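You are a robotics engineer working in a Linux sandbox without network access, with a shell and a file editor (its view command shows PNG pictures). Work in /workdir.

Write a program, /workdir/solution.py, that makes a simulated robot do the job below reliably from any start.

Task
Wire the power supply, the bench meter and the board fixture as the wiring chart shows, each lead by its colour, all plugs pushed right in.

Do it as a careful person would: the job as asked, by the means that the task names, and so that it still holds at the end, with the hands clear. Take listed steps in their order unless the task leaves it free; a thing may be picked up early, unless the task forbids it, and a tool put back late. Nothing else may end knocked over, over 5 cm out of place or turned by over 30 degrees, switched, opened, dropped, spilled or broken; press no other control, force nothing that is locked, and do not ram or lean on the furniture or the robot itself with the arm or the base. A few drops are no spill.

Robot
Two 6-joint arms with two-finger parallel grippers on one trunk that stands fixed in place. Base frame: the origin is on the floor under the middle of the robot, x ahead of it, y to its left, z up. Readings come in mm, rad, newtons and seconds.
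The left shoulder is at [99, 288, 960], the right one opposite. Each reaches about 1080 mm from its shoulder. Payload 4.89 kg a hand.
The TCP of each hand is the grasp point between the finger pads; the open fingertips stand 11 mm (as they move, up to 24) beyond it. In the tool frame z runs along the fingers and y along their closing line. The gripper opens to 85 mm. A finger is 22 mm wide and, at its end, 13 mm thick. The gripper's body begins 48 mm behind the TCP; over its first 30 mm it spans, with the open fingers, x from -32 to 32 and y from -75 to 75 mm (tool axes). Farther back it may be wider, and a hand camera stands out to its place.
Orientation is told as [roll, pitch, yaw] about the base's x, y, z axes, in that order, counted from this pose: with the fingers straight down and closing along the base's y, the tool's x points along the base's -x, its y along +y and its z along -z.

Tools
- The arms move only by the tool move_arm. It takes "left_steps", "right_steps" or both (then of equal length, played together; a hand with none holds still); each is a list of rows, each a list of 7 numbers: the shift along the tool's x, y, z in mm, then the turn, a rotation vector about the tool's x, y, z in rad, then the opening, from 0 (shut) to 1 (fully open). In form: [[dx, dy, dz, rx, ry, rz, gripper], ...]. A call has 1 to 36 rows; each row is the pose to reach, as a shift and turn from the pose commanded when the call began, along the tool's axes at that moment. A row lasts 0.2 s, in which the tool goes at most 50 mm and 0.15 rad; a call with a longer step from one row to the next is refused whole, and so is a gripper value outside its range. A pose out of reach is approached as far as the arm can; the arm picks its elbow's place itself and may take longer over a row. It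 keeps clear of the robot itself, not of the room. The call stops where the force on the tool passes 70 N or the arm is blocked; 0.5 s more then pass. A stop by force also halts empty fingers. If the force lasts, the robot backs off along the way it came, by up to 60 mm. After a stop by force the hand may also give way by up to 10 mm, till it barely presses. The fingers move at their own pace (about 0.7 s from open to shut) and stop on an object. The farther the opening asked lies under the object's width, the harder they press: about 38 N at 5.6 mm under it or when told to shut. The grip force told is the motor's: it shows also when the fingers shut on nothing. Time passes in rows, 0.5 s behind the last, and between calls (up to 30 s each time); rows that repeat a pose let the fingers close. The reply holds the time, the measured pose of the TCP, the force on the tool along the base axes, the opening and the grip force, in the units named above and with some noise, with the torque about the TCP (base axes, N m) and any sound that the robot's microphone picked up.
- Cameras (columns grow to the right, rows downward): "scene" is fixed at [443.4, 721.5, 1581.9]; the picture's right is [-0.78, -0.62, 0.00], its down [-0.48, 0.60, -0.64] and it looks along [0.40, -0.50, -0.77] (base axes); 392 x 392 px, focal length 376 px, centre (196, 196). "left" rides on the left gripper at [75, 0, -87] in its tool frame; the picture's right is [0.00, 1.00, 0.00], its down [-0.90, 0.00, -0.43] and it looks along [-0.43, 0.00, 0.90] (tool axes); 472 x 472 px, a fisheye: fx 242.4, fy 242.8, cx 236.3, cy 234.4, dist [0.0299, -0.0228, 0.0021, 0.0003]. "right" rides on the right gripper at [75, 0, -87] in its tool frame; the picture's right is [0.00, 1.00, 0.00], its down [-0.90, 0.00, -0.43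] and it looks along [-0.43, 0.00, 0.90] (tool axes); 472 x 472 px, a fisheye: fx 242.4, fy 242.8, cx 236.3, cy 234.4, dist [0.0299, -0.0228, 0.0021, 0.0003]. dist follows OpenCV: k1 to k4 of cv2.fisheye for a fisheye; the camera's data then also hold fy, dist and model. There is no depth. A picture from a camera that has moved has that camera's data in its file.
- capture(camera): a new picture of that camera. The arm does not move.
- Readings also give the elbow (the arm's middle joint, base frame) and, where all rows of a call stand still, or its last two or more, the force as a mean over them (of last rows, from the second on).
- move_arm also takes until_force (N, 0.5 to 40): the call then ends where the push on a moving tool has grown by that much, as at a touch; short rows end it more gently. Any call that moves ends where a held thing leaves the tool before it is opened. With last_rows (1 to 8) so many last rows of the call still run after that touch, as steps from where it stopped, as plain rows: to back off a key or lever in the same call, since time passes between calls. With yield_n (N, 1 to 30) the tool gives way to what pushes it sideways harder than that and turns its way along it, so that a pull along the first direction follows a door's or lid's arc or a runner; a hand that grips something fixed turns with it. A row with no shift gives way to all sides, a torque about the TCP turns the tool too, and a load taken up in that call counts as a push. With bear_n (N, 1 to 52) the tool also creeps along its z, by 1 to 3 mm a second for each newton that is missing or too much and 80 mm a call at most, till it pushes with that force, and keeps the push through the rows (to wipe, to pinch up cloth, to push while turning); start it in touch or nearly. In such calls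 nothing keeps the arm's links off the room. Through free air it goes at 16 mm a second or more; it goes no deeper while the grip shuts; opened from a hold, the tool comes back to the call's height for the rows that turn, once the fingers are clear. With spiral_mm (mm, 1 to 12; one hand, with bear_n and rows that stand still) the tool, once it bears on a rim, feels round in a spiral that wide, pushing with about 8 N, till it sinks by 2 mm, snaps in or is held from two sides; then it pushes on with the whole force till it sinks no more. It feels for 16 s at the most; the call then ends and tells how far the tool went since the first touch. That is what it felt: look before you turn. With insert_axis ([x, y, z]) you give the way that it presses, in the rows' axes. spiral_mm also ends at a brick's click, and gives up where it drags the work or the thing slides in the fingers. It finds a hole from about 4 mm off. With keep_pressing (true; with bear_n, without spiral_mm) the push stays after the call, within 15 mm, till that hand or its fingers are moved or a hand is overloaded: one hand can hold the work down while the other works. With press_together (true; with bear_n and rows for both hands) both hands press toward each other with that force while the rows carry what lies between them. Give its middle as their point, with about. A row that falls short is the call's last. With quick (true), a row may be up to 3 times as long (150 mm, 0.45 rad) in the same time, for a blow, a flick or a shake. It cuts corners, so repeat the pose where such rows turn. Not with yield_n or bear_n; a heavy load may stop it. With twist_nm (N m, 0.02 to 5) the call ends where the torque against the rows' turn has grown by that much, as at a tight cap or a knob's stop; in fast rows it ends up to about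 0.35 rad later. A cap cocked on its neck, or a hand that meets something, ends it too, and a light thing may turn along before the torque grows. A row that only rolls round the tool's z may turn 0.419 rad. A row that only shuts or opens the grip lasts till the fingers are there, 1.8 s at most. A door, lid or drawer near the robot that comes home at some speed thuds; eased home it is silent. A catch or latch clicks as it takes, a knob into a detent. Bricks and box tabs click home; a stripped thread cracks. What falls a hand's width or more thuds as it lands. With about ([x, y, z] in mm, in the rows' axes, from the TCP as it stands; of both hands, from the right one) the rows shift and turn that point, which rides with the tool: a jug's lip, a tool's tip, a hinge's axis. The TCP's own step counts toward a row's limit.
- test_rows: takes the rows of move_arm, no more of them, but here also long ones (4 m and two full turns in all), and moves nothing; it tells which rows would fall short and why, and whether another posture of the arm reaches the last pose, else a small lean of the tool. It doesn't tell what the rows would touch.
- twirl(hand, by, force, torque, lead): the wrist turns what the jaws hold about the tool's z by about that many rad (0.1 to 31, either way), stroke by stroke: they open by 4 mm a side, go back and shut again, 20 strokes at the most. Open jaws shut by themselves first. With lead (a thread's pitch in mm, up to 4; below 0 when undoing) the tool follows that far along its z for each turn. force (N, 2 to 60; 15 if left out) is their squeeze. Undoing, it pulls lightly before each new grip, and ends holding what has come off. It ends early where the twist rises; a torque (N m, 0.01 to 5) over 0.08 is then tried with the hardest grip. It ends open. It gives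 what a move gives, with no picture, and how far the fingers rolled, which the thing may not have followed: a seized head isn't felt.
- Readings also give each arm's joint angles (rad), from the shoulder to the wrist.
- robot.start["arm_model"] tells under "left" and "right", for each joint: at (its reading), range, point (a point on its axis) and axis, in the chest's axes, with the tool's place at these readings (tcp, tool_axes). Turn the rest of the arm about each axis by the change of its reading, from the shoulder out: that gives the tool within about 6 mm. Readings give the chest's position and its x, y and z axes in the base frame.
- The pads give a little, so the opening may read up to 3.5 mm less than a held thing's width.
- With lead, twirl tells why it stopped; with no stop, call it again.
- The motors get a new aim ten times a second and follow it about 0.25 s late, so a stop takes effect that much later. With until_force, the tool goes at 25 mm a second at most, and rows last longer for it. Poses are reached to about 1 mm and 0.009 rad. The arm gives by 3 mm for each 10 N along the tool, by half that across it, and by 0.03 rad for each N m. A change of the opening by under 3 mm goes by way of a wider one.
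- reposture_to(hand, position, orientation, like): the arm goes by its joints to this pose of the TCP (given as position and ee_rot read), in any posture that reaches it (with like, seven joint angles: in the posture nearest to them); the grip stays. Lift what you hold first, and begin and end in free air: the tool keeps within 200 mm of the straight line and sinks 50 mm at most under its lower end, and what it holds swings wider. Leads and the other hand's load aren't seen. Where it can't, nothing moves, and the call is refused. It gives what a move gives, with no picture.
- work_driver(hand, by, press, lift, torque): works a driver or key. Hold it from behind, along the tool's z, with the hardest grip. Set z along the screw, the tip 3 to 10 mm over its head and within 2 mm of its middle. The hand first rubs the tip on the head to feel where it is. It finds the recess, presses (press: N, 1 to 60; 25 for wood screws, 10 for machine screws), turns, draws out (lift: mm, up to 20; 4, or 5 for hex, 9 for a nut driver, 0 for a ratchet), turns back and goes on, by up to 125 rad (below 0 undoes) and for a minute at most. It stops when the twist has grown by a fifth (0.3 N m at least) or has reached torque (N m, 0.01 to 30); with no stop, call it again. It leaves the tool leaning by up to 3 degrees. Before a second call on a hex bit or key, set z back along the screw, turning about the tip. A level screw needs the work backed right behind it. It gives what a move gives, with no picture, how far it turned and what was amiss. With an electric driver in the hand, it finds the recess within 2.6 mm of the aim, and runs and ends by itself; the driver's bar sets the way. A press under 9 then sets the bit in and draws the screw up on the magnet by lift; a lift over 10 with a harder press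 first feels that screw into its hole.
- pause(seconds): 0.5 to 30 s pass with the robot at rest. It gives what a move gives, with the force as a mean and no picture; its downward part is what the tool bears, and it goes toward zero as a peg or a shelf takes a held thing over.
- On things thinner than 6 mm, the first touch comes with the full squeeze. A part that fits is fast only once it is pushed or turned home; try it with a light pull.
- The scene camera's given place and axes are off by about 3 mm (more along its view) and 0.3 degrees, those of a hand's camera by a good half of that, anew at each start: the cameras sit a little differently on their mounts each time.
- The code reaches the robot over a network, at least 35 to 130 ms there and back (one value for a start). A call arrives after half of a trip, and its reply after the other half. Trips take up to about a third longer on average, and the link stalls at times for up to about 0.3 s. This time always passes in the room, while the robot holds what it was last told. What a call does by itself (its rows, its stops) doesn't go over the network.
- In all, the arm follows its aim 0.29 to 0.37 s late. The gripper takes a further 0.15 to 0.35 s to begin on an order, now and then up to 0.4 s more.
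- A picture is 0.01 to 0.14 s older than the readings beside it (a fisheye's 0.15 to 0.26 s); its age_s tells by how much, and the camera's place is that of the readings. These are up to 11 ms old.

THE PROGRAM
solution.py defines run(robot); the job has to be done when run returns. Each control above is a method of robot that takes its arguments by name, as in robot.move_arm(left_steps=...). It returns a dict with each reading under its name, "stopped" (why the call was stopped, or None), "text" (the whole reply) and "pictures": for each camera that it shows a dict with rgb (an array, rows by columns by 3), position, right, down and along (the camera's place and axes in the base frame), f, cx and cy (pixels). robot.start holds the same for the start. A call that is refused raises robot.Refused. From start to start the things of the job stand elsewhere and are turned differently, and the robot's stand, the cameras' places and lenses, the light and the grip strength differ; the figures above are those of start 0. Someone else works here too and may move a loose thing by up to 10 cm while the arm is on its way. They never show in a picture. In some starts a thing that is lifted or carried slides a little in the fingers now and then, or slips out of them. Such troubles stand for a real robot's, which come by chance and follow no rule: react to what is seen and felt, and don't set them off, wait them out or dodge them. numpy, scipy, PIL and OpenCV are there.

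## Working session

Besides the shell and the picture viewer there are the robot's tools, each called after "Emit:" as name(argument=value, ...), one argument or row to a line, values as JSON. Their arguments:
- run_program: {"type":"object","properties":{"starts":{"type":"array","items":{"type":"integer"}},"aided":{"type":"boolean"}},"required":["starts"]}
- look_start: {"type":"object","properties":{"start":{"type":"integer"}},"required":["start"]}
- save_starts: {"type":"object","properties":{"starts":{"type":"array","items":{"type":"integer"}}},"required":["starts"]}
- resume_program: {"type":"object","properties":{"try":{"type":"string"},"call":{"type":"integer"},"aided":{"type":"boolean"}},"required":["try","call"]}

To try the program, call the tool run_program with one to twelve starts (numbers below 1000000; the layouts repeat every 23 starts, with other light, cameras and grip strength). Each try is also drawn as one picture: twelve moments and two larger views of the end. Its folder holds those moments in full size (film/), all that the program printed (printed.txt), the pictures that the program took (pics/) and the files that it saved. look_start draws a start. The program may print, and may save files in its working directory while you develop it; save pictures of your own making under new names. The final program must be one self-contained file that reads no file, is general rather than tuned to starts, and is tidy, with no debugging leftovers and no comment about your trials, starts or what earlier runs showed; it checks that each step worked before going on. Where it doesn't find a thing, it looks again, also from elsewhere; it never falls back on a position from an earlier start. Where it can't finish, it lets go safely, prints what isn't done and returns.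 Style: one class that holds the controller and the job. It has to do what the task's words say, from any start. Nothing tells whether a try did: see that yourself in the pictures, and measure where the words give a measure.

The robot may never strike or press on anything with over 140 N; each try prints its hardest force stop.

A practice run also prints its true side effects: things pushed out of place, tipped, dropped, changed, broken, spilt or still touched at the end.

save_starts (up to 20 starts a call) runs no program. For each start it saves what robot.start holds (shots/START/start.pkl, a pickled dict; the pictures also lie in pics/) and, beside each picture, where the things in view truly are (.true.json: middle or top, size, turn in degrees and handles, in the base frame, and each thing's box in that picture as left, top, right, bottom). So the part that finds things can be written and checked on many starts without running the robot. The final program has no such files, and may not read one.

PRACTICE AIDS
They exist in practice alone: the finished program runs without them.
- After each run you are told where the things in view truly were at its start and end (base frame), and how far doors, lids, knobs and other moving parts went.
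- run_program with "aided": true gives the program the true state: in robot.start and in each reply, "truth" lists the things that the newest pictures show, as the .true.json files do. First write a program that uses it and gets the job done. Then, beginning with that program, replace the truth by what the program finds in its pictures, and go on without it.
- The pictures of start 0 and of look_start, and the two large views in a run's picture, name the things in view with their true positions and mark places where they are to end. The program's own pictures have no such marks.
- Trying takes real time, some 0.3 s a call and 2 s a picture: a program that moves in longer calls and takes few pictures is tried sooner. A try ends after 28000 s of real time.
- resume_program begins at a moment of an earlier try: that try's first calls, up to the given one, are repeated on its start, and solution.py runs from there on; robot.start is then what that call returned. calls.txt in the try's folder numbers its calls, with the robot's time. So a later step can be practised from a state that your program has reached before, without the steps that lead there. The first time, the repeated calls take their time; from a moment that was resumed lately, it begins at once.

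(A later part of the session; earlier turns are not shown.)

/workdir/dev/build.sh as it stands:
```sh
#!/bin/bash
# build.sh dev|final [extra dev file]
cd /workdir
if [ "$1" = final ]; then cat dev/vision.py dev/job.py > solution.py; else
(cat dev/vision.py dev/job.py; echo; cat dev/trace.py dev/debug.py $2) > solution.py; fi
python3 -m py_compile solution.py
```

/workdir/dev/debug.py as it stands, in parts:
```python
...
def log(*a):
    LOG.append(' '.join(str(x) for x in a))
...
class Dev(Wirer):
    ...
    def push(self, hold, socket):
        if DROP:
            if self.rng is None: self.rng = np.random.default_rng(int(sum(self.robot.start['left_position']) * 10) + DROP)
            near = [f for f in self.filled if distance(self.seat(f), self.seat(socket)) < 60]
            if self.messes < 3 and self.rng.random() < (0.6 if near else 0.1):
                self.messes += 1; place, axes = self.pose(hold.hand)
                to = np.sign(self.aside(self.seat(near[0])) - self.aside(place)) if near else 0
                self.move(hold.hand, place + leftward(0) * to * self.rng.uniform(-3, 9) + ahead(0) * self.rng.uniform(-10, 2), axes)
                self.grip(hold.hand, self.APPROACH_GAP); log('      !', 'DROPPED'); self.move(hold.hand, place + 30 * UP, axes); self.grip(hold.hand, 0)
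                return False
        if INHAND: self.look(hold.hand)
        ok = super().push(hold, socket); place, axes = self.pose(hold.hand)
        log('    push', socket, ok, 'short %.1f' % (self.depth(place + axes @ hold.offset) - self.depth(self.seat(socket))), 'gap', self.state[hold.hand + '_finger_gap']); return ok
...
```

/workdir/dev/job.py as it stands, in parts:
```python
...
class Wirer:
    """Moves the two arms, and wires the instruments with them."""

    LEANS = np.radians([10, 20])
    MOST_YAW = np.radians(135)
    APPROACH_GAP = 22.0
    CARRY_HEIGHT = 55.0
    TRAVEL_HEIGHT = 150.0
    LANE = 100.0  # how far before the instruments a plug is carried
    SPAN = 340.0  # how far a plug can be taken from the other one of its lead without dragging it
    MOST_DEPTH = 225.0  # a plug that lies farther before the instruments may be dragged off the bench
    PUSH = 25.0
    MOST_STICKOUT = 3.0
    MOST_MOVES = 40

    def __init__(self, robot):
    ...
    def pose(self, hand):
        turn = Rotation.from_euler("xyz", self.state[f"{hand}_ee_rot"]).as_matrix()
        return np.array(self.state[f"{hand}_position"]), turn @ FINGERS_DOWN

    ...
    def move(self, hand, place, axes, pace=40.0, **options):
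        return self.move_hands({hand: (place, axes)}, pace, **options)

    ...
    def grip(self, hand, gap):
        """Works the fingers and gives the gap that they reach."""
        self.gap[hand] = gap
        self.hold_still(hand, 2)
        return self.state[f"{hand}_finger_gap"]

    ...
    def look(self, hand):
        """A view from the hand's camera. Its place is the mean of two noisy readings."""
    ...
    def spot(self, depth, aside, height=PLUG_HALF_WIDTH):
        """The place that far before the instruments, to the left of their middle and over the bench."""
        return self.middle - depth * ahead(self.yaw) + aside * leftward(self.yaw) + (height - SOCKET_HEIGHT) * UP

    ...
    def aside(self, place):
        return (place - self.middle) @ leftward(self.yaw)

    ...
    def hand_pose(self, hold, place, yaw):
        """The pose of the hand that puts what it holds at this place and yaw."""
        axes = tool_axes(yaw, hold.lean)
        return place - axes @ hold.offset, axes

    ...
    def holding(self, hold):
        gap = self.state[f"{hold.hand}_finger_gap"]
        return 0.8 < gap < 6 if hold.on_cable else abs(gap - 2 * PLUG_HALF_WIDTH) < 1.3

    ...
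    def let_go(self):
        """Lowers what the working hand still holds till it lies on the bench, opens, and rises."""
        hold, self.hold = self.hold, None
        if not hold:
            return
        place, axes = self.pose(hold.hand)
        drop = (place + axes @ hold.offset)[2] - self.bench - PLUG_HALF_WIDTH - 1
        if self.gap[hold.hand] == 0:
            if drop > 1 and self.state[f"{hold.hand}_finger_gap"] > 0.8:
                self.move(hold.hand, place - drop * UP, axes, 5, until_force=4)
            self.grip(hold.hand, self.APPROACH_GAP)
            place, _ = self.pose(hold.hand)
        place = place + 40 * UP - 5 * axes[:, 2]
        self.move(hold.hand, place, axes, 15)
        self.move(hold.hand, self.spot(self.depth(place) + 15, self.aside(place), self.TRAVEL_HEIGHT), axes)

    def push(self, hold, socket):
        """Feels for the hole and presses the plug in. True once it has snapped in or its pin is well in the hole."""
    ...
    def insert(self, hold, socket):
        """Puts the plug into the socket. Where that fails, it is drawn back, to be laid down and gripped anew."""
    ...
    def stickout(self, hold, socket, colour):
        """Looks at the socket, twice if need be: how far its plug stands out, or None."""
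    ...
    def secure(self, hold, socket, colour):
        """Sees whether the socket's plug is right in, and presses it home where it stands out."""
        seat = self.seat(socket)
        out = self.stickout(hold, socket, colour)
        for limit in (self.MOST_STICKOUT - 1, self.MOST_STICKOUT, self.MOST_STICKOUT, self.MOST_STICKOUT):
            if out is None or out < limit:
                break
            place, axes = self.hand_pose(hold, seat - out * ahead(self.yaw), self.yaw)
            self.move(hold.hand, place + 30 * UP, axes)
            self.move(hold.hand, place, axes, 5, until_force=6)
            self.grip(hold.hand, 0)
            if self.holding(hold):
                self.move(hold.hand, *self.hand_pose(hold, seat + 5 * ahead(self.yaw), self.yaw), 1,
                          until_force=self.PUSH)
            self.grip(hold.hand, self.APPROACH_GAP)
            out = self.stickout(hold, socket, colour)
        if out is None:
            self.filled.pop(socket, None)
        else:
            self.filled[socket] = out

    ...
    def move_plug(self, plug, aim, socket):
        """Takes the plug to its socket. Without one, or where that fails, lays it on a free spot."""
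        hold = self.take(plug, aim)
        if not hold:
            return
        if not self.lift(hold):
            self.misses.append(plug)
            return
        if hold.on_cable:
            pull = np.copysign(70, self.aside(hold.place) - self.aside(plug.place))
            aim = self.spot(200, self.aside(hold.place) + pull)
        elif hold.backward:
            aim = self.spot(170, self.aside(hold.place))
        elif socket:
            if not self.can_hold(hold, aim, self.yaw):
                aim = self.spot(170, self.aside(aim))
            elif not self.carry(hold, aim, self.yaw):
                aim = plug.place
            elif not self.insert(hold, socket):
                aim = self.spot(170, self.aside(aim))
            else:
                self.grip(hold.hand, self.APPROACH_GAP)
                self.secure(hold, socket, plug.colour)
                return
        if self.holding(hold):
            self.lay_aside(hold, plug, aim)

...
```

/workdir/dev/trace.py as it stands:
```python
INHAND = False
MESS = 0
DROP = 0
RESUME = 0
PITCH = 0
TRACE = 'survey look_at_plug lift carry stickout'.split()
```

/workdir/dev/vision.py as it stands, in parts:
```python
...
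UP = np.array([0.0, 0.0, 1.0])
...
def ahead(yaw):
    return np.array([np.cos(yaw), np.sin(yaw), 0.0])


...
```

```bash
cd /workdir; python3 dev/sumlog.py runs/019_start* 2>&1 | cut -c1-230 | head -120
```

```text
== runs/019_start238
27s survey -> True 34s red 782/58 2° s1.00 > park 782/-100: v011 L g12.8
74s yel 753/356 -25° s0.95 > park 753/480: v014 L g13.2
110s bla 812/149 32° s0.98 > boa0: v017 L g13.4 o0
160s bla 724/291 43° s0.96 > pow2: v021 L g13.2 o-0
208s red 778/-62 -14° s0.99 > park 689/240: v025 R g13.1 f
251s red 755/-64 -38° s1.00 > ben1: v028 L g13.3 o-0
304s red 698/261 19° s1.00 > pow1: v032 L g13.3 o-0
352s yel 750/478 4° s0.83 > park 704/100: v036 L g13.0
401s yel 757/413 42° s0.90 > ben2: v039 L g13.6 o-0
455s yel 716/74 -7° s0.84 > boa1: v043 L g12.8 o0 o0 o0 o-1 o-0 o0 o1
== runs/019_start242
27s survey -> True 35s yel 825/377 -11° s0.93 > park 825/479: v011 L g13.4
76s bla 754/263 -19° s0.94 > pow2: v014 L g13.7 o1
130s bla 702/105 -46° s0.98 > boa0: v018 L g13.3 o2
181s red 749/-51 32° s1.00 > park 690/240: v022 R g13.0
226s red 747/-67 -40° s1.00 > ben1: v025 L g12.7 o-1
280s red 693/258 17° s1.00 > pow1: v029 L g12.8 o0
332s yel 780/480 3° s0.89 > park 704/100: v033 L g13.4
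383s yel 753/409 42° s0.91 > ben2: v036 L e12 g13.3 o-0
440s yel 714/75 -10° s0.89 > boa1: v040 L g13.1 o0 o-0 o2 o0 o-0 o-0 o-0
== runs/019_start243
27s survey -> True 34s yel 750/267 3° s0.98 > park 750/379: v011 L g13.2
73s bla 779/136 -14° s0.95 > pow2: v014 L g13.3 o1
119s bla 737/-24 -45° s0.95 > boa0: v018 R g13.0 o2
165s red 814/-178 29° s0.98 > park 690/139: v022 R g13.4
212s red 758/-164 -38° s1.00 > ben1: v025 L g13.3 o-0
269s red 699/156 14° s0.99 > pow1: v029 L g13.1 o2
320s yel 749/379 18° s0.96 > park 705/-1: v033 L g13.2
368s yel 703/336 55° s0.98 > ben2: v036 L g13.0 o0
423s yel 717/-22 -3° s0.98 > boa1: v040 R g13.3 o2 o0 o0 o0 o-0 o2 o1
== runs/019_start244
28s survey -> True 35s bla 742/58 -25° s0.95 > park 742/112: v011 L e-24 g12.9
78s red 814/41 -32° s0.98 > park 813/-150: v014 L g13.3
120s yel 756/269 12° s0.97 > park 757/430: v017 L e12 g13.5
161s bla 749/148 13° s0.94 > boa0: v020 L g13.1 o0
212s bla 813/209 11° s0.99 > pow2: v024 L g12.8 o0
260s red 779/-72 -33° s1.00 > park 690/190: v028 R g12.9 f
304s red 721/-102 -29° s1.00 > ben1: v031 L g12.8 o0
356s red 695/208 14° s1.00 > pow1: v035 L g12.8 o2
405s yel 786/401 31° s0.98 > park 704/50: v039 L g13.2
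453s yel 701/386 54° s0.98 > ben2: v042 L g12.7 o1
509s yel 710/29 -6° s0.99 > boa1: v046 L g13.3 o1 o-0 o-0 o2 o0 o2 o0
== runs/019_start245
30s survey -> True 37s red 836/33 -1° s0.99 > park 836/-100: v011 L g13.4
80s yel 733/330 -6° s0.85 > park 733/480: v014 L g12.6
120s bla 774/223 -22° s0.98 > pow2: v017 L g13.1 o0
169s bla 714/69 -53° s0.95 > boa0: v021 L g13.2 spiral[14.6, -3.3, 2.7] o0
222s red 781/-91 -7° s0.98 > park 690/240: v025 R g13.3
268s red 765/-60 -36° s1.00 > ben1: v028 L g13.1 o0
326s red 697/259 14° s0.98 > pow1: v032 L g12.7 o-0
378s yel 734/450 15° s0.92 > park 705/100: v036 L g13.4
427s yel 718/425 51° s0.95 > ben2: v039 L g13.1 {471.6 [ touch: [8.9, -0.3, 4.8]] [[-0.3, -0.3, 0.4]]} nosnap short 6.9 gap 12.7 o8 {483.9 [heard: snap] [[-19.6, -1.8, 5.1]]} o0
499s yel 713/75 -10° s0.88 > boa1: v044 L g13.1 spiral[14.3, 1.2, 4.4] o1 o2 o0 o1 o0 o1 o0
== runs/019_start246
27s survey -> True 34s bla 826/-11 10° s1.00 > park 826/104: v011 R g12.9 f
73s red 802/33 11° s1.00 > park 803/-100: v014 L g13.2
116s yel 765/321 -22° s0.94 > park 765/480: v017 L g13.2
154s bla 798/158 -16° s0.97 > pow2: v020 L g13.1 o0
207s bla 784/104 -27° s0.98 > boa0: v024 L g13.0 o-1
257s red 783/-89 -7° s0.97 > park 690/230: v028 R g13.0
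302s red 769/-61 -33° s0.99 > ben1: v031 L g13.4 spiral[15.8, 1.4, 3.9] o0
361s red 697/255 18° s1.00 > pow1: v035 L g13.3 o-0
418s yel 764/449 6° s0.99 > park 705/100: v039 L g13.2
467s yel 768/401 40° s0.79 > ben2: v042 L e24 g13.2 o0
529s yel 716/78 -7° s0.98 > boa1: v046 L g13.0 o0 o1 o0 o0 o0 o0 o-1
== runs/019_start247
26s survey -> True 33s red 771/-104 19° s1.00 > park 771/-250: v011 R g13.3
69s yel 747/180 -21° s0.98 > park 747/330: v014 L g13.4
108s bla 768/67 -32° s1.00 > pow2: v017 L g12.6 spiral[14.8, -2.8, 2.1] o2
156s bla 681/-73 -60° s0.92 > boa0: v021 R g13.2 o-0
203s red 764/-230 -6° s0.98 > park 690/80: v025 R g13.1 f
247s red 776/-210 -33° s0.99 > ben1: v028 R g12.7 o-0
302s red 691/98 17° s1.00 > pow1: v032 L g12.9 o1
352s yel 735/308 6° s0.97 > park 705/-50: v036 L g13.5 f
399s yel 756/265 42° s0.98 > ben2: v039 L g13.3 spiral[14.8, 2.2, -0.4] o-0
452s yel 717/-75 -7° s0.98 > boa1: v043 R g12.6 o-0 o-0 o-0 o-0 o0 o0 o0
== runs/019_start248
26s survey -> True 33s yel 745/321 -38° s0.99 > park 746/430: v011 L g12.7 f
71s bla 818/209 1° s0.90 > pow2: v014 L g12.9 o-1
120s bla 823/43 -21° s0.99 > boa0: v018 L g13.2 o0
171s red 764/-81 24° s1.00 > park 690/190: v022 R g13.3
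215s red 748/-116 -41° s0.98 > ben1: v025 L g13.0 o0
271s red 696/209 14° s1.00 > pow1: v029 L g12.6 o-0
325s yel 750/430 -0° s0.96 > park 704/50: v033 L g13.2 f
374s yel 781/366 39° s0.96 > ben2: v036 L g13.0 o2
428s yel 709/34 -2° s0.94 > boa1: v040 L g12.8 o0 o-0 o0 o1 o0 o-2 o-0
== runs/019_start249
28s survey -> True 35s red 832/-67 -8° s0.96 > park 832/-218: v011 R g12.4
77s yel 728/171 32° s0.87 > park 728/330: v014 L g13.3
118s bla 821/-148 2° s1.00 > boa0: v017 R g13.0 o-0
164s bla 826/24 -3° s0.99 > pow2: v021 L g12.8 o-0
216s red 776/-191 -14° s1.00 > park 689/80: v025 R g13.1
259s red 773/-205 -33° s1.00 > ben1: v028 R g13.4 o-0
314s red 698/102 14° s0.92 > pow1: v032 L g13.2 o0
365s yel 634/309 -2° s0.99 > park 734/309: v036 L g13.0
402s yel 673/232 -2° s0.78 > park 704/-50: v039 L e-12 g13.2
448s yel 667/125 102° s0.88 > ben2: v042 L g13.0 o0
500s yel 717/-68 -75° s0.82 > boa1: v046 R e12 g13.2 {538.4 [ touch: [7.0, -0.1, 1.9]] [[-2.7, 0.3, 2.1]]} nosnap short -0.8 gap 12.9 o6 {551.0 [heard: snap, 14 : FORCE] [[-3.9, -0.3, 1.1]]} o0 o0 o-0 o-0 o-0 o1 o0
== runs/019_start250
27s survey -> True 34s bla 713/-2 -19° s0.97 > park 713/94: v011 R g13.1 {57.9 [7 : the held thing left the tool] [[-0.4, -0.3, 0.4]]} CARRYFAIL
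68s bla 716/43 -13° s0.92 > park 716/94: v014 L e0 CABLE g2.9
108s red 813/25 -25° s0.99 > park 813/-100: v017 L g13.3
150s yel 722/311 20° s0.95 > park 722/479: v020 L g13.4
190s bla 772/168 -42° s1.00 > pow2: v023 L g13.2 {231.3 [ touch: [4.9, 1.4, 7.7], 3 : the held thing left the tool] [[-0.9, -0.2, 0.1]]} PUSHFAIL  short 8.2 gap 0.0 {gap 0.0}
247s bla 782/96 -33° s1.00 > boa0: v026 L g13.2 o-0
296s bla 844/328 35° s0.99 > pow2: v030 L g13.3 o0
344s red 781/-83 -23° s0.98 > park 690/239: v034 {356.2 [5 : FORCE] [[-1.0, -0.7, 1.0]]} R g12.5
388s red 726/-83 -45° s1.00 > ben1: v037 L g13.0 o0
445s red 692/255 15° s0.92 > pow1: v041 L g13.3 o-0
496s yel 659/474 6° s0.98 > park 735/474: v045 L g12.8
535s yel 732/453 54° s0.93 > park 705/99: v048 L g13.1
584s yel 705/428 55° s0.95 > ben2: v051 L g12.9 o1
640s yel 716/83 5° s0.97 > boa1: v055 L g13.5 {664.7 [5 : the held thing left the tool] [[-0.8, 0.6, -0.2]]} CARRYFAIL
675s yel 734/31 -16° s0.97 > boa1: v058 L g12.9 o0 o0 o-0 o-0 o-0 o0 o1
== runs/019_start251
27s survey -> True 34s yel 779/301 5° s0.99 > park 779/430: v011 L g13.2
74s bla 808/51 19° s0.98 > boa0: v014 L g13.3 o1
122s bla 747/212 29° s0.86 > pow2: v018 L g13.2 o-0
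170s red 826/-71 10° s1.00 > park 690/180: v022 R g13.2 f
```

```bash
cd /workdir; grep -v "^    v" runs/019_start250/log.txt | cut -c1-210 | head -150
```

```text
27s survey -> True
34s scan [[<red [811.  24.] -20 s0.99> <red [ 751. -136.] -22 s0.94>] [<black [713.  -2.] -19 s0.97> <black [770. 166.] -18 s0.96>] [<yellow [661. 469.] 22 s0.97> <yellow [721. 310.] 20 s0.96>]] {('black', 'red
34s next_move -> [<black [713.  -2.] -19 s0.97> [713.  94. 746.] None]
42s look_at_plug -> [<black [715.  -2.] -19 s0.91> <..>]
50s pick <right lean10 e0> True gap 13.1
54s lift -> True
      ! 57.9 ['stopped in row 7 (right hand): the held thing left the tool'] [[-0.4, -0.3, 0.4]]
58s carry -> False
68s scan [[<red [813.  24.] -20 s0.98> <red [ 753. -136.] -22 s0.94>] [<black [772. 166.] -17 s0.99> <black [716.  43.] -13 s0.92>] [<yellow [661. 470.] 22 s0.97> <yellow [721. 310.] 20 s0.96>]] {('black', 'red
68s next_move -> [<black [716.  43.] -13 s0.92> [716.  94. 746.] None]
77s look_at_plug -> [<black [717.  44.] -14 s0.92> <..>]
86s pick <left lean10 e0 CABLE> True gap 2.9
90s lift -> True
94s carry -> True
108s scan [[<red [813.  25.] -25 s0.99> <red [ 753. -136.] -22 s0.93>] [<black [782.  94.] -14 s0.99> <black [772. 169.] -41 s0.98>] [<yellow [661. 470.] 22 s0.97> <yellow [722. 310.] 20 s0.96>]] 
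108s next_move -> [<red [813.  25.] -25 s0.99> [ 813. -100.  746.] None]
118s look_at_plug -> [<red [813.  25.] -24 s1.00> <..>]
126s pick <left lean10 e0> True gap 13.3
132s lift -> True
137s carry -> True
150s scan [[<red [782. -84.] -22 s0.99> <red [ 752. -140.] 6 s0.94>] [<black [781.  94.] -14 s1.00> <black [772. 169.] -42 s0.98>] [<yellow [662. 470.] 22 s0.97> <yellow [722. 311.] 20 s0.95>]] 
150s next_move -> [<yellow [722. 311.] 20 s0.95> [722. 479. 746.] None]
158s look_at_plug -> [<yellow [722. 311.] 21 s1.00> <..>]
166s pick <left lean10 e0> True gap 13.4
169s lift -> True
177s carry -> True
190s scan [[<red [781. -84.] -23 s0.98> <red [ 752. -140.] 7 s0.97>] [<black [781.  93.] -15 s1.00> <black [772. 168.] -42 s1.00>] [<yellow [659. 474.] 6 s0.98> <yellow [732. 453.] 54 s0.94>]] 
190s next_move -> [<black [772. 168.] -42 s1.00> [872. 345. 780.] [power supply 2]]
199s look_at_plug -> [<black [773. 170.] -42 s0.87> <..>]
207s pick <left lean10 e0> True gap 13.2
211s lift -> True
218s carry -> True
      ! 231.3 ['the left tool went since the first touch: [4.9, 1.4, 7.7]', 'stopped in row 3 (left hand): the held thing left the tool'] [[-0.9, -0.2, 0.1]]
    push ('power supply', 2) False short 8.2 gap 0.0
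      ! gap 0.0
247s scan [[<red [782. -83.] -22 s0.98> <red [ 752. -140.] 7 s0.96>] [<black [782.  96.] -33 s1.00> <black [856. 346.] 0 s0.79>] [<yellow [660. 475.] 6 s0.98> <yellow [733. 454.] 54 s0.92>]] 
247s next_move -> [<black [782.  96.] -33 s1.00> [871.  34. 780.] [board fixture 0]]
256s look_at_plug -> [<black [782.  98.] -33 s0.86> <..>]
264s pick <left lean10 e0> True gap 13.2
268s lift -> True
272s carry -> True
      ! 282.8 ['the left tool went since the first touch: [8.3, -0.2, 1.8]', 'heard: snap'] [[-2.0, -0.4, 0.9]]
    push ('board fixture', 0) True short 2.1 gap 13.2
286s stickout -> -0.50
296s scan [[<red [780. -83.] -22 s0.97> <red [ 751. -139.] 6 s0.94>] [<black [844. 328.] 35 s0.99>] [<yellow [659. 474.] 6 s0.98> <yellow [732. 453.] 54 s0.95>]] 
296s next_move -> [<black [844. 328.] 35 s0.99> [872. 345. 780.] [power supply 2]]
304s look_at_plug -> [<black [846. 328.] 35 s0.90> <..>]
312s pick <left lean10 e0> True gap 13.3
319s lift -> True
321s carry -> True
      ! 331.1 ['the left tool went since the first touch: [7.5, 0.0, 1.1]', 'heard: snap'] [[-3.7, 1.2, 1.9]]
    push ('power supply', 2) True short 1.3 gap 12.6
335s stickout -> 0.50
344s scan [[<red [781. -83.] -23 s0.98> <red [ 752. -139.] 7 s0.95>] [] [<yellow [659. 474.] 6 s0.98> <yellow [732. 454.] 55 s0.95>]] 
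344s next_move -> [<red [781. -83.] -23 s0.98> [690. 239. 746.] None]
350s look_at_plug -> [<red [780. -83.] -22 s1.00> <..>]
      ! 356.2 ['stopped in row 5 (right hand): FORCE'] [[-1.0, -0.7, 1.0]]
358s pick <right lean10 e0> True gap 12.5
362s lift -> True
375s carry -> True
388s scan [[<red [726. -83.] -45 s1.00> <red [686. 240.] 23 s0.94>] [] [<yellow [659. 474.] 5 s0.98> <yellow [732. 453.] 54 s0.92>]] 
388s next_move -> [<red [726. -83.] -45 s1.00> [871. 190. 780.] [bench meter 1]]
398s look_at_plug -> [<red [727. -81.] -45 s1.00> <..>]
407s pick <left lean10 e0> True gap 13.0
410s lift -> True
422s carry -> True
      ! 432.1 ['the left tool went since the first touch: [7.1, 0.1, 0.8]', 'heard: snap'] [[-3.2, -1.5, 1.7]]
    push ('bench meter', 1) True short 2.1 gap 13.0
436s stickout -> 0.00
445s scan [[<red [692. 255.] 15 s0.92>] [] [<yellow [660. 473.] 7 s0.98> <yellow [733. 453.] 55 s0.93>]] {('red', 'black')}
445s next_move -> [<red [692. 255.] 15 s0.92> [872. 390. 780.] [power supply 1]]
452s look_at_plug -> [<red [692. 256.] 18 s1.00> <..>]
460s pick <left lean10 e0> True gap 13.3
464s lift -> True
471s carry -> True
      ! 482.8 ['the left tool went since the first touch: [7.5, 0.3, 0.5]', 'heard: snap'] [[-3.0, 0.6, 0.3]]
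    push ('power supply', 1) True short 2.5 gap 12.7
487s stickout -> -0.00
496s scan [[] [] [<yellow [659. 474.] 6 s0.98> <yellow [732. 454.] 55 s0.94>]] {('red', 'black')}
496s next_move -> [<yellow [659. 474.] 6 s0.98> [735. 474. 746.] None]
504s look_at_plug -> [<yellow [660. 473.] 5 s1.00> <..>]
512s pick <left lean10 e0> True gap 12.8
516s lift -> True
521s carry -> True
535s scan [[] [] [<yellow [732. 453.] 54 s0.93> <yellow [736. 511.] 1 s0.89>]] {('red', 'black')}
535s next_move -> [<yellow [732. 453.] 54 s0.93> [705.  99. 746.] None]
544s look_at_plug -> [<yellow [734. 454.] 55 s1.00> <..>]
551s pick <left lean10 e0> True gap 13.1
555s lift -> True
570s carry -> True
584s scan [[] [] [<yellow [710.  97.] -19 s0.99> <yellow [705. 428.] 55 s0.95>]] {('red', 'black')}
584s next_move -> [<yellow [705. 428.] 55 s0.95> [871. 145. 780.] [bench meter 2]]
592s look_at_plug -> [<yellow [706. 429.] 54 s1.00> <..>]
601s pick <left lean10 e0> True gap 12.9
605s lift -> True
617s carry -> True
      ! 627.4 ['the left tool went since the first touch: [7.4, 0.0, 1.1]', 'heard: snap'] [[-2.9, 0.1, 1.3]]
    push ('bench meter', 2) True short 2.1 gap 12.7
631s stickout -> 1.00
640s scan [[] [] [<yellow [716.  83.] 5 s0.97>]] 
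640s next_move -> [<yellow [716.  83.] 5 s0.97> [871. -11. 780.] [board fixture 1]]
649s look_at_plug -> [<yellow [716.  84.] 4 s1.00> <..>]
658s pick <left lean10 e0> True gap 13.5
662s lift -> True
      ! 664.7 ['stopped in row 5 (left hand): the held thing left the tool'] [[-0.8, 0.6, -0.2]]
665s carry -> False
675s scan [[] [] [<yellow [734.  31.] -16 s0.97>]] 
675s next_move -> [<yellow [734.  31.] -16 s0.97> [871. -11. 780.] [board fixture 1]]
684s look_at_plug -> [<yellow [734.  32.] -15 s1.00> <..>]
693s pick <left lean10 e0> True gap 12.9
697s lift -> True
701s carry -> True
      ! 711.5 ['the left tool went since the first touch: [7.2, -0.5, 0.8]', 'heard: snap'] [[-2.0, 0.8, 0.2]]
    push ('board fixture', 1) True short -0.9 gap 12.9
715s stickout -> 0.00
728s stickout -> 0.50
737s stickout -> -0.00
741s stickout -> -0.00
743s stickout -> -0.50
746s stickout -> 0.50
748s stickout -> 1.00
```

```bash
cd /workdir; sed -n 100,117p runs/018_start238/calls.txt; cat > solution.py <<'E'
def run(robot):
    print(robot.start["text"])
E
```

```text
100 162.4 s pause
101 162.4 s capture
102 163.6 s move_arm
103 164.7 s move_arm
104 167.2 s move_arm
105 168.6 s move_arm
106 170.2 s move_arm
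107 171.5 s move_arm
108 174.0 s move_arm
109 178.5 s move_arm
110 181.1 s move_arm
111 183.0 s move_arm
112 190.5 s move_arm
113 193.2 s move_arm
114 195.6 s move_arm
115 197.3 s move_arm
116 198.5 s move_arm
117 199.6 s move_arm
```

Emit:
resume_program(
  try="018_start238",
  call=112,
)

```text
start 238: the program ran to its end; ended at 207 s after 0 calls; force stops 0; side effects: tw black lead a is still touched; picture: runs/020_start238/film.png
truly, at the start (base frame, mm): yellow test lead middle [684.0, 483.0, 743.0]; yellow test plug middle [827.0, 509.0, 746.0], turned -115.0 degrees; yellow test plug middle [754.0, 356.0, 746.0], turned -115.0 degrees; black test lead middle [671.0, 159.0, 743.0]; black test plug middle [726.0, 294.0, 746.0], turned -58.0 degrees; black test plug middle [815.0, 149.0, 746.0], turned -58.0 degrees; red test lead middle [670.0, -31.0, 743.0]; red test plug middle [786.0, 57.0, 746.0], turned -88.0 degrees; red test plug middle [791.0, -113.0, 746.0], turned -88.0 degrees
truly, at the end (base frame, mm): yellow test lead middle [680.0, 532.0, 743.0]; yellow test plug middle [827.0, 510.0, 746.0], turned -118.0 degrees; yellow test plug middle [752.0, 481.0, 746.0], turned -86.0 degrees; black test lead middle [781.0, 187.0, 756.0]; black test plug middle [872.0, 345.0, 780.0], turned -90.0 degrees; black test plug middle [872.0, 35.0, 780.0], turned -90.0 degrees; red test lead middle [669.0, -94.0, 743.0]; red test plug middle [781.0, -60.0, 746.0], turned -104.0 degrees; red test plug middle [790.0, -114.0, 746.0], turned -73.0 degrees; wiring chart middle [1147.0, 114.0, 873.0], turned -88.0 degrees; calculator middle [1150.0, 650.0, 750.0], turned -102.0 degrees
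clock: 206.6
left_position: [873.9, 345.4, 812.9]
left_ee_rot: [-0.059, -0.005, -0.003]
left_wrist_force: [-1.6, -0.1, 2.8]
left_mean force: [-7.73, -0.37, 1.07]
left_torque: [-0.02, -0.03, 0.05]
left_finger_gap: 0.2
left_grasp_force: 20.7
left_joint angles: [-0.093, 0.944, 0.0, 1.035, 1.977, 1.513, -0.096]
left_elbow: [402.6, 444.5, 1208.8]
right_position: [535.7, -552.4, 1069.3]
right_ee_rot: [-0.008, -0.006, 0.004]
right_wrist_force: [-1.1, 0.7, 0.0]
right_mean force: [0.04, 0.05, -0.02]
right_torque: [0.06, -0.04, 0.04]
right_finger_gap: 85.3
right_grasp_force: 0.1
right_joint angles: [-0.545, -0.03, 0.0, 1.789, 1.77, 1.574, -0.548]
right_elbow: [51.6, -406.6, 1385.2]
left joints allow a turn about the tool's z of: [2.967, -3.142]
the left tool went since the first touch: [19.9, 0.8, 13.0]
chest position: [0.2, -0.1, 959.5]
chest axes: [[1.0, -0.0001, 0.0003], [0.0001, 1.0, 0.0], [-0.0003, 0.0, 1.0]]
heard: snap
stopped in row 3 (left hand): it sank and bears again, or is held from two sides; the commanded pose is now the measured one
```

```bash
cd /workdir; dev/build.sh final; cmp solution.py dev/final_v1.py && echo restored
```

```text
restored
```

```bash
cd /workdir; python3 - <<'E'
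s=open('dev/job.py').read()
old='''            elif not self.insert(hold, socket):
                aim = self.spot(170, self.aside(aim))
            else:
                self.grip(hold.hand, self.APPROACH_GAP)
                self.secure(hold, socket, plug.colour)
                return
'''
new='''            elif self.insert(hold, socket):
                self.grip(hold.hand, self.APPROACH_GAP)
                self.secure(hold, socket, plug.colour)
                return
            elif self.holding(hold):
                aim = self.spot(170, self.aside(aim))
            else:  # a plug that has left the fingers may have stayed in the socket
                self.let_go()
                self.secure(hold, socket, plug.colour)
                return
'''
assert old in s
s=s.replace(old,new)
old='''            self.grip(hold.hand, 0)
            if self.holding(hold):
                self.move(hold.hand, *self.hand_pose(hold, seat + 5 * ahead(self.yaw), self.yaw), 1,
                          until_force=self.PUSH)
            self.grip(hold.hand, self.APPROACH_GAP)
            out = self.stickout(hold, socket, colour)
'''
new='''            felt = self.grip(hold.hand, 0) > self.EMPTY_GAP
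            if self.holding(hold):
                self.move(hold.hand, *self.hand_pose(hold, seat + 5 * ahead(self.yaw), self.yaw), 1,
                          until_force=self.PUSH)
            self.grip(hold.hand, self.APPROACH_GAP)
            out = self.stickout(hold, socket, colour)
            if not felt:
                out = None
'''
assert old in s
s=s.replace(old,new)
s=s.replace('''    APPROACH_GAP = 22.0
''','''    APPROACH_GAP = 22.0
    EMPTY_GAP = 0.8
''')
s=s.replace("return 0.8 < gap < 6 if","return self.EMPTY_GAP < gap < 6 if")
s=s.replace('''_finger_gap"] > 0.8:''','''_finger_gap"] > self.EMPTY_GAP:''')
open('dev/job.py','w').write(s)

d=open('dev/debug.py').read()
d=d.replace('''        if INHAND: self.look(hold.hand)
''','''        if HALF:
            if self.rng is None: self.rng = np.random.default_rng(int(sum(self.robot.start['left_position']) * 10) + HALF)
            if self.messes < 4 and self.rng.random() < 0.5:
                self.messes += 1; kind = self.rng.choice(['half', 'drop'])
                if kind == 'half':
                    super().push(hold, socket); place, axes = self.pose(hold.hand); out = self.rng.uniform(3, 12)
                    self.move(hold.hand, place - (out + 1) * ahead(0), axes, 2)
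                else:
                    place, axes = self.pose(hold.hand); out = self.rng.uniform(-3, 4)
                    self.move(hold.hand, place + ahead(0) * out, axes)
                place, axes = self.pose(hold.hand)
                self.grip(hold.hand, self.APPROACH_GAP); log('      !', f'LEFT {kind} {out:.0f}'); self.move(hold.hand, place + 25 * UP, axes); self.grip(hold.hand, 0)
                return False
        if INHAND: self.look(hold.hand)
''')
open('dev/debug.py','w').write(d)
t=open('dev/trace.py').read().replace('PITCH = 0','PITCH = 0\nHALF = 1')
open('dev/trace.py','w').write(t)
E
dev/build.sh dev; grep -n "0\.8" dev/job.py; cat dev/sumlog.py
```

```text
11:    EMPTY_GAP = 0.8
import sys,re,glob
# one line per move
for d in sys.argv[1:]:
    print('==',d)
    line='';cur=''
    for l in open(d+'/log.txt'):
        prev=cur; cur=l=l.strip()
        if 'next_move' in l:
            if line: print(line)
            m=re.match(r'(\d+)s next_move -> \[<(\w+) \[(.*?)\] (\S+) s(\S+)> \[(.*?)\] (.*)\]',l)
            line=f"{m[1]}s {m[2][:3]} {'/'.join(x.strip('.') for x in m[3].split())} {m[4]}° s{m[5]} > {'park '+'/'.join(x.strip('.') for x in m[6].split()[:2]) if m[7]=='None' else m[7][1:4]+m[7][-2]}:" if m else l
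        elif ' MESS ' in l:
            if line: print(line)
            line=l
        elif l.startswith('v') and 'look_at_plug' in l: line+=' '+l.split()[0]
        elif 'look_at_plug -> None' in l: line+=' NOTSEEN'
        elif ' pick ' in l:
            m=re.search(r'<(\w)\w+ lean(\d+) (.*?)> (\w+) gap (\S+)',l); line+=f" {m[1].upper()}{'' if m[2]=='10' else m[2]}{'' if m[3]=='e0' else ' '+m[3]}{'' if m[4]=='True' else ' FAIL'} g{m[5]}"
        elif 'lift -> False' in l: line+=' LIFTFAIL'
        elif 'survey ->' in l: print(l,end=' ')
        elif 'carry -> False' in l: line+=' CARRYFAIL'
        elif 'insert -> False' in l: pass
        elif 'inhand' in l:
            m=re.search(r'inhand \[(.*?)\] tilt (\d+)',l); v=[float(x) for x in m[1].split()]
            if abs(v[0]-2.5)>4 or abs(v[1])>2.5 or abs(v[2])>3 or abs(int(m[2])-90)>3: line+=f' {l.split()[0]} OFF{v} t{m[2]}'
        elif l.startswith('!'):
            if 'snap' in l and 'first touch' in l and 'stopped' not in l:
                m=re.search(r'touch: \[(.*?)\]',l); v=[float(x) for x in m[1].split(',')]
                if abs(v[1])>2 or abs(v[2])>3.5: line+=f' spiral{v}'
            elif re.search(r'row (9|1\d) .*FORCE.*\[\[-?[012]\.\d, -?[012]\.\d, -?[012]\.\d\]\]',l): line+=' f'
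            else: line+=' {'+re.sub(r"stopped in row |\((left|right) hand\)|the (left|right) tool went since the first|'",'',l[2:])+'}'
        elif l.startswith('push'):
            if 'False' in l: line+=' PUSHFAIL '+l.split('False')[1]
            elif 'snap' not in prev: line+=' nosnap'+l.split('True')[1]
        elif 'stickout ->' in l:
            v=l.split('-> ')[1]; line+=' o'+(v if v=='None' else f'{float(v):.0f}')
    print(line)
```

```bash
cd /workdir; python3 - <<'E'
s=open('dev/job.py').read()
old=s[s.index("            self.move(hold.hand, place, axes, 5, until_force=6)\n            felt ="):s.index("        if out is None:\n            self.filled.pop")]
new='''            arrived = self.move(hold.hand, place, axes, 5, until_force=6)
            empty = self.grip(hold.hand, 0) < self.EMPTY_GAP and arrived
            if self.holding(hold):
                self.move(hold.hand, *self.hand_pose(hold, seat + 5 * ahead(self.yaw), self.yaw), 1,
                          until_force=self.PUSH)
            self.grip(hold.hand, self.APPROACH_GAP)
            self.move(hold.hand, place + 60 * UP, axes)
            out = None if empty else self.stickout(hold, socket, colour)
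'''
s=s.replace(old,new)
open('dev/job.py','w').write(s)
E
dev/build.sh dev; sed -n '/def secure/,/the job/p' dev/job.py
```

```text
    def secure(self, hold, socket, colour):
        """Sees whether the socket's plug is right in, and presses it home where it stands out."""
        seat = self.seat(socket)
        out = self.stickout(hold, socket, colour)
        for limit in (self.MOST_STICKOUT - 1, self.MOST_STICKOUT, self.MOST_STICKOUT, self.MOST_STICKOUT):
            if out is None or out < limit:
                break
            place, axes = self.hand_pose(hold, seat - out * ahead(self.yaw), self.yaw)
            self.move(hold.hand, place + 30 * UP, axes)
            arrived = self.move(hold.hand, place, axes, 5, until_force=6)
            empty = self.grip(hold.hand, 0) < self.EMPTY_GAP and arrived
            if self.holding(hold):
                self.move(hold.hand, *self.hand_pose(hold, seat + 5 * ahead(self.yaw), self.yaw), 1,
                          until_force=self.PUSH)
            self.grip(hold.hand, self.APPROACH_GAP)
            self.move(hold.hand, place + 60 * UP, axes)
            out = None if empty else self.stickout(hold, socket, colour)
        if out is None:
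            self.filled.pop(socket, None)
        else:
            self.filled[socket] = out

    # ------------------------------------------------------------ the job
```

Emit:
run_program(
  starts=[260,261,262,263,264,265,266,267],
)

```text
start 260: the program ran to its end; ended at 642 s after 379 calls; force stops 0; side effects: none; picture: runs/021_start260/film.png
truly, at the start (base frame, mm): yellow test lead middle [691.0, 204.0, 743.0]; yellow test plug middle [730.0, 344.0, 746.0], turned -52.0 degrees; yellow test plug middle [836.0, 211.0, 746.0], turned -52.0 degrees; black test lead middle [634.0, -14.0, 742.0]; black test plug middle [714.0, 108.0, 746.0], turned -69.0 degrees; black test plug middle [774.0, -51.0, 746.0], turned -69.0 degrees; red test lead middle [668.0, -208.0, 743.0]; red test plug middle [809.0, -173.0, 746.0], turned -112.0 degrees; red test plug middle [746.0, -331.0, 746.0], turned -112.0 degrees
truly, at the end (base frame, mm): yellow test lead middle [755.0, -81.0, 757.0]; yellow test plug middle [872.0, -5.0, 780.0], turned -90.0 degrees; yellow test plug middle [872.0, -160.0, 779.0], turned -90.0 degrees; black test lead middle [781.0, 39.0, 757.0]; black test plug middle [872.0, 195.0, 780.0], turned -90.0 degrees; black test plug middle [872.0, -115.0, 780.0], turned -91.0 degrees; red test lead middle [759.0, 140.0, 758.0]; red test plug middle [872.0, 240.0, 780.0], turned -90.0 degrees; red test plug middle [872.0, 40.0, 780.0], turned -90.0 degrees
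Done: all six plugs are right in.

start 261: the program ran to its end; ended at 692 s after 358 calls; force stops 0; side effects: none; picture: runs/021_start261/film.png
truly, at the start (base frame, mm): yellow test lead middle [685.0, 483.0, 743.0]; yellow test plug middle [828.0, 509.0, 746.0], turned -115.0 degrees; yellow test plug middle [755.0, 356.0, 746.0], turned -115.0 degrees; black test lead middle [671.0, 159.0, 743.0]; black test plug middle [726.0, 293.0, 746.0], turned -58.0 degrees; black test plug middle [815.0, 149.0, 746.0], turned -58.0 degrees; red test lead middle [670.0, -31.0, 743.0]; red test plug middle [786.0, 57.0, 746.0], turned -88.0 degrees; red test plug middle [790.0, -113.0, 746.0], turned -88.0 degrees
truly, at the end (base frame, mm): yellow test lead middle [756.0, 69.0, 758.0]; yellow test plug middle [872.0, 145.0, 780.0], turned -90.0 degrees; yellow test plug middle [872.0, -10.0, 780.0], turned -90.0 degrees; black test lead middle [781.0, 189.0, 756.0]; black test plug middle [872.0, 345.0, 779.0], turned -90.0 degrees; black test plug middle [872.0, 35.0, 780.0], turned -90.0 degrees; red test lead middle [759.0, 288.0, 757.0]; red test plug middle [872.0, 390.0, 780.0], turned -90.0 degrees; red test plug middle [872.0, 190.0, 780.0], turned -90.0 degrees
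Done: all six plugs are right in.

start 262: the program ran to its end; ended at 652 s after 374 calls; force stops 0; side effects: none; picture: runs/021_start262/film.png
truly, at the start (base frame, mm): yellow test lead middle [642.0, 195.0, 743.0]; yellow test plug middle [694.0, 331.0, 746.0], turned -57.0 degrees; yellow test plug middle [787.0, 188.0, 746.0], turned -57.0 degrees; black test lead middle [697.0, 8.0, 743.0]; black test plug middle [799.0, 105.0, 746.0], turned -79.0 degrees; black test plug middle [833.0, -61.0, 746.0], turned -79.0 degrees; red test lead middle [657.0, -219.0, 743.0]; red test plug middle [716.0, -86.0, 746.0], turned -60.0 degrees; red test plug middle [802.0, -232.0, 746.0], turned -60.0 degrees
truly, at the end (base frame, mm): yellow test lead middle [755.0, -79.0, 756.0]; yellow test plug middle [872.0, -5.0, 780.0], turned -90.0 degrees; yellow test plug middle [871.0, -160.0, 779.0], turned -90.0 degrees; black test lead middle [779.0, 43.0, 758.0]; black test plug middle [872.0, 195.0, 780.0], turned -90.0 degrees; black test plug middle [872.0, -115.0, 780.0], turned -90.0 degrees; red test lead middle [759.0, 138.0, 758.0]; red test plug middle [872.0, 240.0, 780.0], turned -90.0 degrees; red test plug middle [872.0, 40.0, 780.0], turned -90.0 degrees
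Done: all six plugs are right in.

start 263: the program ran to its end; ended at 731 s after 426 calls; force stops 0; side effects: none; picture: runs/021_start263/film.png
truly, at the start (base frame, mm): yellow test lead middle [653.0, 295.0, 743.0]; yellow test plug middle [787.0, 350.0, 746.0], turned -104.0 degrees; yellow test plug middle [747.0, 185.0, 746.0], turned -104.0 degrees; black test lead middle [595.0, -54.0, 740.0]; black test plug middle [714.0, 29.0, 746.0], turned -91.0 degrees; black test plug middle [711.0, -141.0, 746.0], turned -91.0 degrees; red test lead middle [703.0, -334.0, 743.0]; red test plug middle [757.0, -199.0, 746.0], turned -57.0 degrees; red test plug middle [848.0, -342.0, 746.0], turned -57.0 degrees
truly, at the end (base frame, mm): yellow test lead middle [756.0, -81.0, 758.0]; yellow test plug middle [872.0, -5.0, 780.0], turned -90.0 degrees; yellow test plug middle [872.0, -160.0, 780.0], turned -90.0 degrees; black test lead middle [781.0, 39.0, 756.0]; black test plug middle [872.0, 194.0, 780.0], turned -90.0 degrees; black test plug middle [872.0, -115.0, 780.0], turned -90.0 degrees; red test lead middle [759.0, 139.0, 757.0]; red test plug middle [872.0, 240.0, 780.0], turned -90.0 degrees; red test plug middle [872.0, 40.0, 780.0], turned -90.0 degrees
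Done: all six plugs are right in.

start 264: the program ran to its end; ended at 665 s after 377 calls; force stops 0; side effects: none; picture: runs/021_start264/film.png
truly, at the start (base frame, mm): yellow test lead middle [685.0, 342.0, 743.0]; yellow test plug middle [766.0, 462.0, 746.0], turned -70.0 degrees; yellow test plug middle [825.0, 303.0, 746.0], turned -70.0 degrees; black test lead middle [624.0, 74.0, 742.0]; black test plug middle [685.0, 206.0, 746.0], turned -61.0 degrees; black test plug middle [768.0, 58.0, 746.0], turned -61.0 degrees; red test lead middle [725.0, -159.0, 743.0]; red test plug middle [816.0, -46.0, 746.0], turned -75.0 degrees; red test plug middle [862.0, -209.0, 746.0], turned -74.0 degrees
truly, at the end (base frame, mm): yellow test lead middle [756.0, 21.0, 758.0]; yellow test plug middle [872.0, 95.0, 780.0], turned -90.0 degrees; yellow test plug middle [872.0, -60.0, 780.0], turned -90.0 degrees; black test lead middle [781.0, 139.0, 756.0]; black test plug middle [872.0, 294.0, 780.0], turned -90.0 degrees; black test plug middle [872.0, -15.0, 780.0], turned -90.0 degrees; red test lead middle [759.0, 240.0, 758.0]; red test plug middle [872.0, 340.0, 780.0], turned -90.0 degrees; red test plug middle [872.0, 140.0, 780.0], turned -90.0 degrees
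Done: all six plugs are right in.

start 265: the program ran to its end; ended at 848 s after 460 calls; force stops 0; side effects: none; picture: runs/021_start265/film.png
truly, at the start (base frame, mm): yellow test lead middle [727.0, 482.0, 743.0]; yellow test plug middle [858.0, 544.0, 746.0], turned -100.0 degrees; yellow test plug middle [827.0, 377.0, 746.0], turned -100.0 degrees; black test lead middle [618.0, 219.0, 742.0]; black test plug middle [757.0, 262.0, 746.0], turned -109.0 degrees; black test plug middle [702.0, 101.0, 746.0], turned -109.0 degrees; red test lead middle [698.0, -185.0, 743.0]; red test plug middle [751.0, -50.0, 746.0], turned -57.0 degrees; red test plug middle [843.0, -193.0, 746.0], turned -57.0 degrees
truly, at the end (base frame, mm): yellow test lead middle [756.0, 69.0, 758.0]; yellow test plug middle [872.0, 145.0, 780.0], turned -90.0 degrees; yellow test plug middle [872.0, -10.0, 780.0], turned -90.0 degrees; black test lead middle [782.0, 190.0, 755.0]; black test plug middle [872.0, 344.0, 780.0], turned -90.0 degrees; black test plug middle [872.0, 35.0, 780.0], turned -90.0 degrees; red test lead middle [759.0, 288.0, 758.0]; red test plug middle [872.0, 390.0, 780.0], turned -90.0 degrees; red test plug middle [872.0, 190.0, 780.0], turned -90.0 degrees
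Done: all six plugs are right in.

start 266: the program ran to its end; ended at 516 s after 278 calls; force stops 0; side effects: none; picture: runs/021_start266/film.png
truly, at the start (base frame, mm): yellow test lead middle [628.0, 345.0, 742.0]; yellow test plug middle [741.0, 437.0, 746.0], turned -86.0 degrees; yellow test plug middle [751.0, 268.0, 746.0], turned -86.0 degrees; black test lead middle [646.0, 83.0, 743.0]; black test plug middle [781.0, 136.0, 746.0], turned -105.0 degrees; black test plug middle [738.0, -29.0, 746.0], turned -105.0 degrees; red test lead middle [754.0, -308.0, 743.0]; red test plug middle [815.0, -177.0, 746.0], turned -61.0 degrees; red test plug middle [898.0, -325.0, 746.0], turned -61.0 degrees
truly, at the end (base frame, mm): yellow test lead middle [756.0, -31.0, 758.0]; yellow test plug middle [872.0, 45.0, 780.0], turned -90.0 degrees; yellow test plug middle [872.0, -110.0, 780.0], turned -90.0 degrees; black test lead middle [781.0, 91.0, 757.0]; black test plug middle [872.0, 244.0, 780.0], turned -90.0 degrees; black test plug middle [872.0, -65.0, 780.0], turned -91.0 degrees; red test lead middle [759.0, 189.0, 757.0]; red test plug middle [872.0, 290.0, 780.0], turned -90.0 degrees; red test plug middle [872.0, 90.0, 780.0], turned -90.0 degrees
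Done: all six plugs are right in.

start 267: the program ran to its end; ended at 886 s after 501 calls; force stops 0; side effects: none; picture: runs/021_start267/film.png
truly, at the start (base frame, mm): yellow test lead middle [622.0, 326.0, 742.0]; yellow test plug middle [715.0, 434.0, 746.0], turned -75.0 degrees; yellow test plug middle [758.0, 270.0, 747.0], turned -78.0 degrees; black test lead middle [674.0, 185.0, 744.0]; black test plug middle [817.0, 212.0, 746.0], turned -116.0 degrees; black test plug middle [745.0, 58.0, 746.0], turned -116.0 degrees; red test lead middle [671.0, 33.0, 743.0]; red test plug middle [816.0, 40.0, 746.0], turned -123.0 degrees; red test plug middle [724.0, -102.0, 746.0], turned -123.0 degrees
truly, at the end (base frame, mm): yellow test lead middle [756.0, 16.0, 758.0]; yellow test plug middle [872.0, 95.0, 780.0], turned -90.0 degrees; yellow test plug middle [872.0, -60.0, 780.0], turned -90.0 degrees; black test lead middle [781.0, 138.0, 756.0]; black test plug middle [872.0, 295.0, 780.0], turned -90.0 degrees; black test plug middle [872.0, -15.0, 780.0], turned -90.0 degrees; red test lead middle [760.0, 238.0, 758.0]; red test plug middle [872.0, 340.0, 780.0], turned -90.0 degrees; red test plug middle [872.0, 140.0, 780.0], turned -90.0 degrees
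Done: all six plugs are right in.
```

```bash
cd /workdir; python3 dev/sumlog.py runs/021_start* 2>&1 | grep -E "==|LEFT|FAIL|NOTSEEN|None|o[3-9]|o1[0-9]" | sed 's/\[\[[^]]*\]\]//g; s/{[0-9.]* \[heard: snap[^}]*}/SNAP/g' | cut -c1-260
```

```text
== runs/021_start260
207s red 712/-239 -51° s0.99 > ben1: v025 R g13.1 {LEFT drop 0} {gap 0.3} oNone
454s yel 717/-73 -4° s0.98 > boa1: v045 R g13.5 {LEFT drop 0} {gap 0.1} oNone
542s yel 733/-104 -2° s0.96 > boa1: v053 R g12.9 {575.5 [heard: pop] } {LEFT half 11} {gap 0.1} o13 {598.7 [15 : FORCE] } o7 SNAP o0 o1 o-0 o0 o0 o0 o-0
== runs/021_start261
166s bla 726/291 44° s0.86 > pow2: v021 L g13.2 {LEFT half 9} {gap 0.0} o8 o0
350s red 701/258 13° s1.00 > pow1: v033 L g13.2 {391.7 [heard: pop] } {LEFT half 12} {gap 0.0} oNone
== runs/021_start262
72s bla 798/105 13° s0.90 > pow2: v014 L g12.8 {LEFT drop -0} {gap 0.1} o14
462s yel 714/-71 -7° s0.98 > boa1: v045 R g13.4 {LEFT drop 2} {gap 0.0} oNone
549s yel 723/-249 -38° s0.91 > boa1: v053 R g12.7 {595.8 [ touch: [3.5, -0.4, 1.3]] } {LEFT half 8} {gap 0.0} o8 SNAP o2 o0 o-2 o-1 o0 o-0 o-0
== runs/021_start263
71s bla 710/-141 -1° s0.92 > boa0: v014 R g13.1 {104.8 [heard: pop] } {LEFT half 11} {gap 0.0} oNone
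128s bla 713/32 17° s0.95 > pow2: v019 L g13.0 {LEFT drop -1} {gap 0.2} oNone
319s red 751/-218 -39° s1.00 > ben1: v035 R g12.6 {LEFT drop 3} {gap 0.0} o16
381s red 694/104 10° s0.93 > pow1: v039 L g13.1 {LEFT drop 1} {gap 0.0} oNone
== runs/021_start264
212s red 781/-117 -33° s1.00 > ben1: v025 L g13.0 {LEFT drop 3} {gap 0.2} o14
279s red 693/193 8° s0.99 > pow1: v029 L g13.2 {gap 4.7} LIFTFAIL {300.4 [3 : the held thing left the tool] }
508s yel 715/29 -4° s0.99 > boa1: v047 L g12.9 {LEFT drop -3} {gap 0.0} oNone
== runs/021_start265
122s bla 703/103 -45° s0.99 > boa0: v018 L g13.0 {LEFT drop 1} {gap 0.1} oNone
220s bla 731/132 -20° s0.94 > boa0: v026 L g13.2 {LEFT drop 2} {gap 0.0} oNone
320s bla 734/128 -23° s1.00 > boa0: v034 L g13.0 {LEFT drop 4} {gap 0.1} o13
384s bla 861/35 -34° s0.98 > boa0: v038 L20 g12.9 {421.1 [ touch: [8.7, -0.7, 1.3]] } {LEFT half 9} {gap 0.0} oNone
== runs/021_start266
268s red 700/158 18° s1.00 > pow1: v029 L g12.6 {LEFT half 6} {gap 0.0} o4 {330.6 [11 : FORCE] } o0
== runs/021_start267
204s bla 815/210 10° s0.94 > pow2: v024 L g13.0 {240.8 [heard: pop] } {LEFT half 11} {gap 0.0} oNone
265s bla 860/279 28° s0.92 > pow2: v029 NOTSEEN
320s bla 716/205 31° s0.84 > pow2: v035 L g12.6 {LEFT drop 0} {gap 0.0} oNone
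463s red 720/-103 -29° s1.00 > ben1: v047 L g13.1 {LEFT drop -2} {gap 0.0} oNone
666s yel 701/384 54° s0.97 > ben2: v063 L g13.1 {LEFT drop -0} {gap 0.0} oNone
```

```bash
cd /workdir; sed -i 's/^HALF = 1/HALF = 0/' dev/trace.py; dev/build.sh final; cp solution.py dev/final_v2.py; diff dev/final_v1.py solution.py; awk 'length>120' solution.py | wc -l; python3 -m pyflakes solution.py 2>&1 | head; grep -nE "truth|open\(|pickle|imwrite|DEV" solution.py
```

```text
455a456
>     EMPTY_GAP = 0.8
847c848
<         return 0.8 < gap < 6 if hold.on_cable else abs(gap - 2 * PLUG_HALF_WIDTH) < 1.3
---
>         return self.EMPTY_GAP < gap < 6 if hold.on_cable else abs(gap - 2 * PLUG_HALF_WIDTH) < 1.3
898c899
<             if drop > 1 and self.state[f"{hold.hand}_finger_gap"] > 0.8:
---
>             if drop > 1 and self.state[f"{hold.hand}_finger_gap"] > self.EMPTY_GAP:
948,949c949,950
<             self.move(hold.hand, place, axes, 5, until_force=6)
<             self.grip(hold.hand, 0)
---
>             arrived = self.move(hold.hand, place, axes, 5, until_force=6)
>             empty = self.grip(hold.hand, 0) < self.EMPTY_GAP and arrived
954c955,956
<             out = self.stickout(hold, socket, colour)
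---
>             self.move(hold.hand, place + 60 * UP, axes)
>             out = None if empty else self.stickout(hold, socket, colour)
993,995c995
<             elif not self.insert(hold, socket):
<                 aim = self.spot(170, self.aside(aim))
<             else:
---
>             elif self.insert(hold, socket):
996a997,1002
>                 self.secure(hold, socket, plug.colour)
>                 return
>             elif self.holding(hold):
>                 aim = self.spot(170, self.aside(aim))
>             else:  # a plug that has left the fingers may have stayed in the socket
>                 self.let_go()
0
python3.13: No module named pyflakes
```

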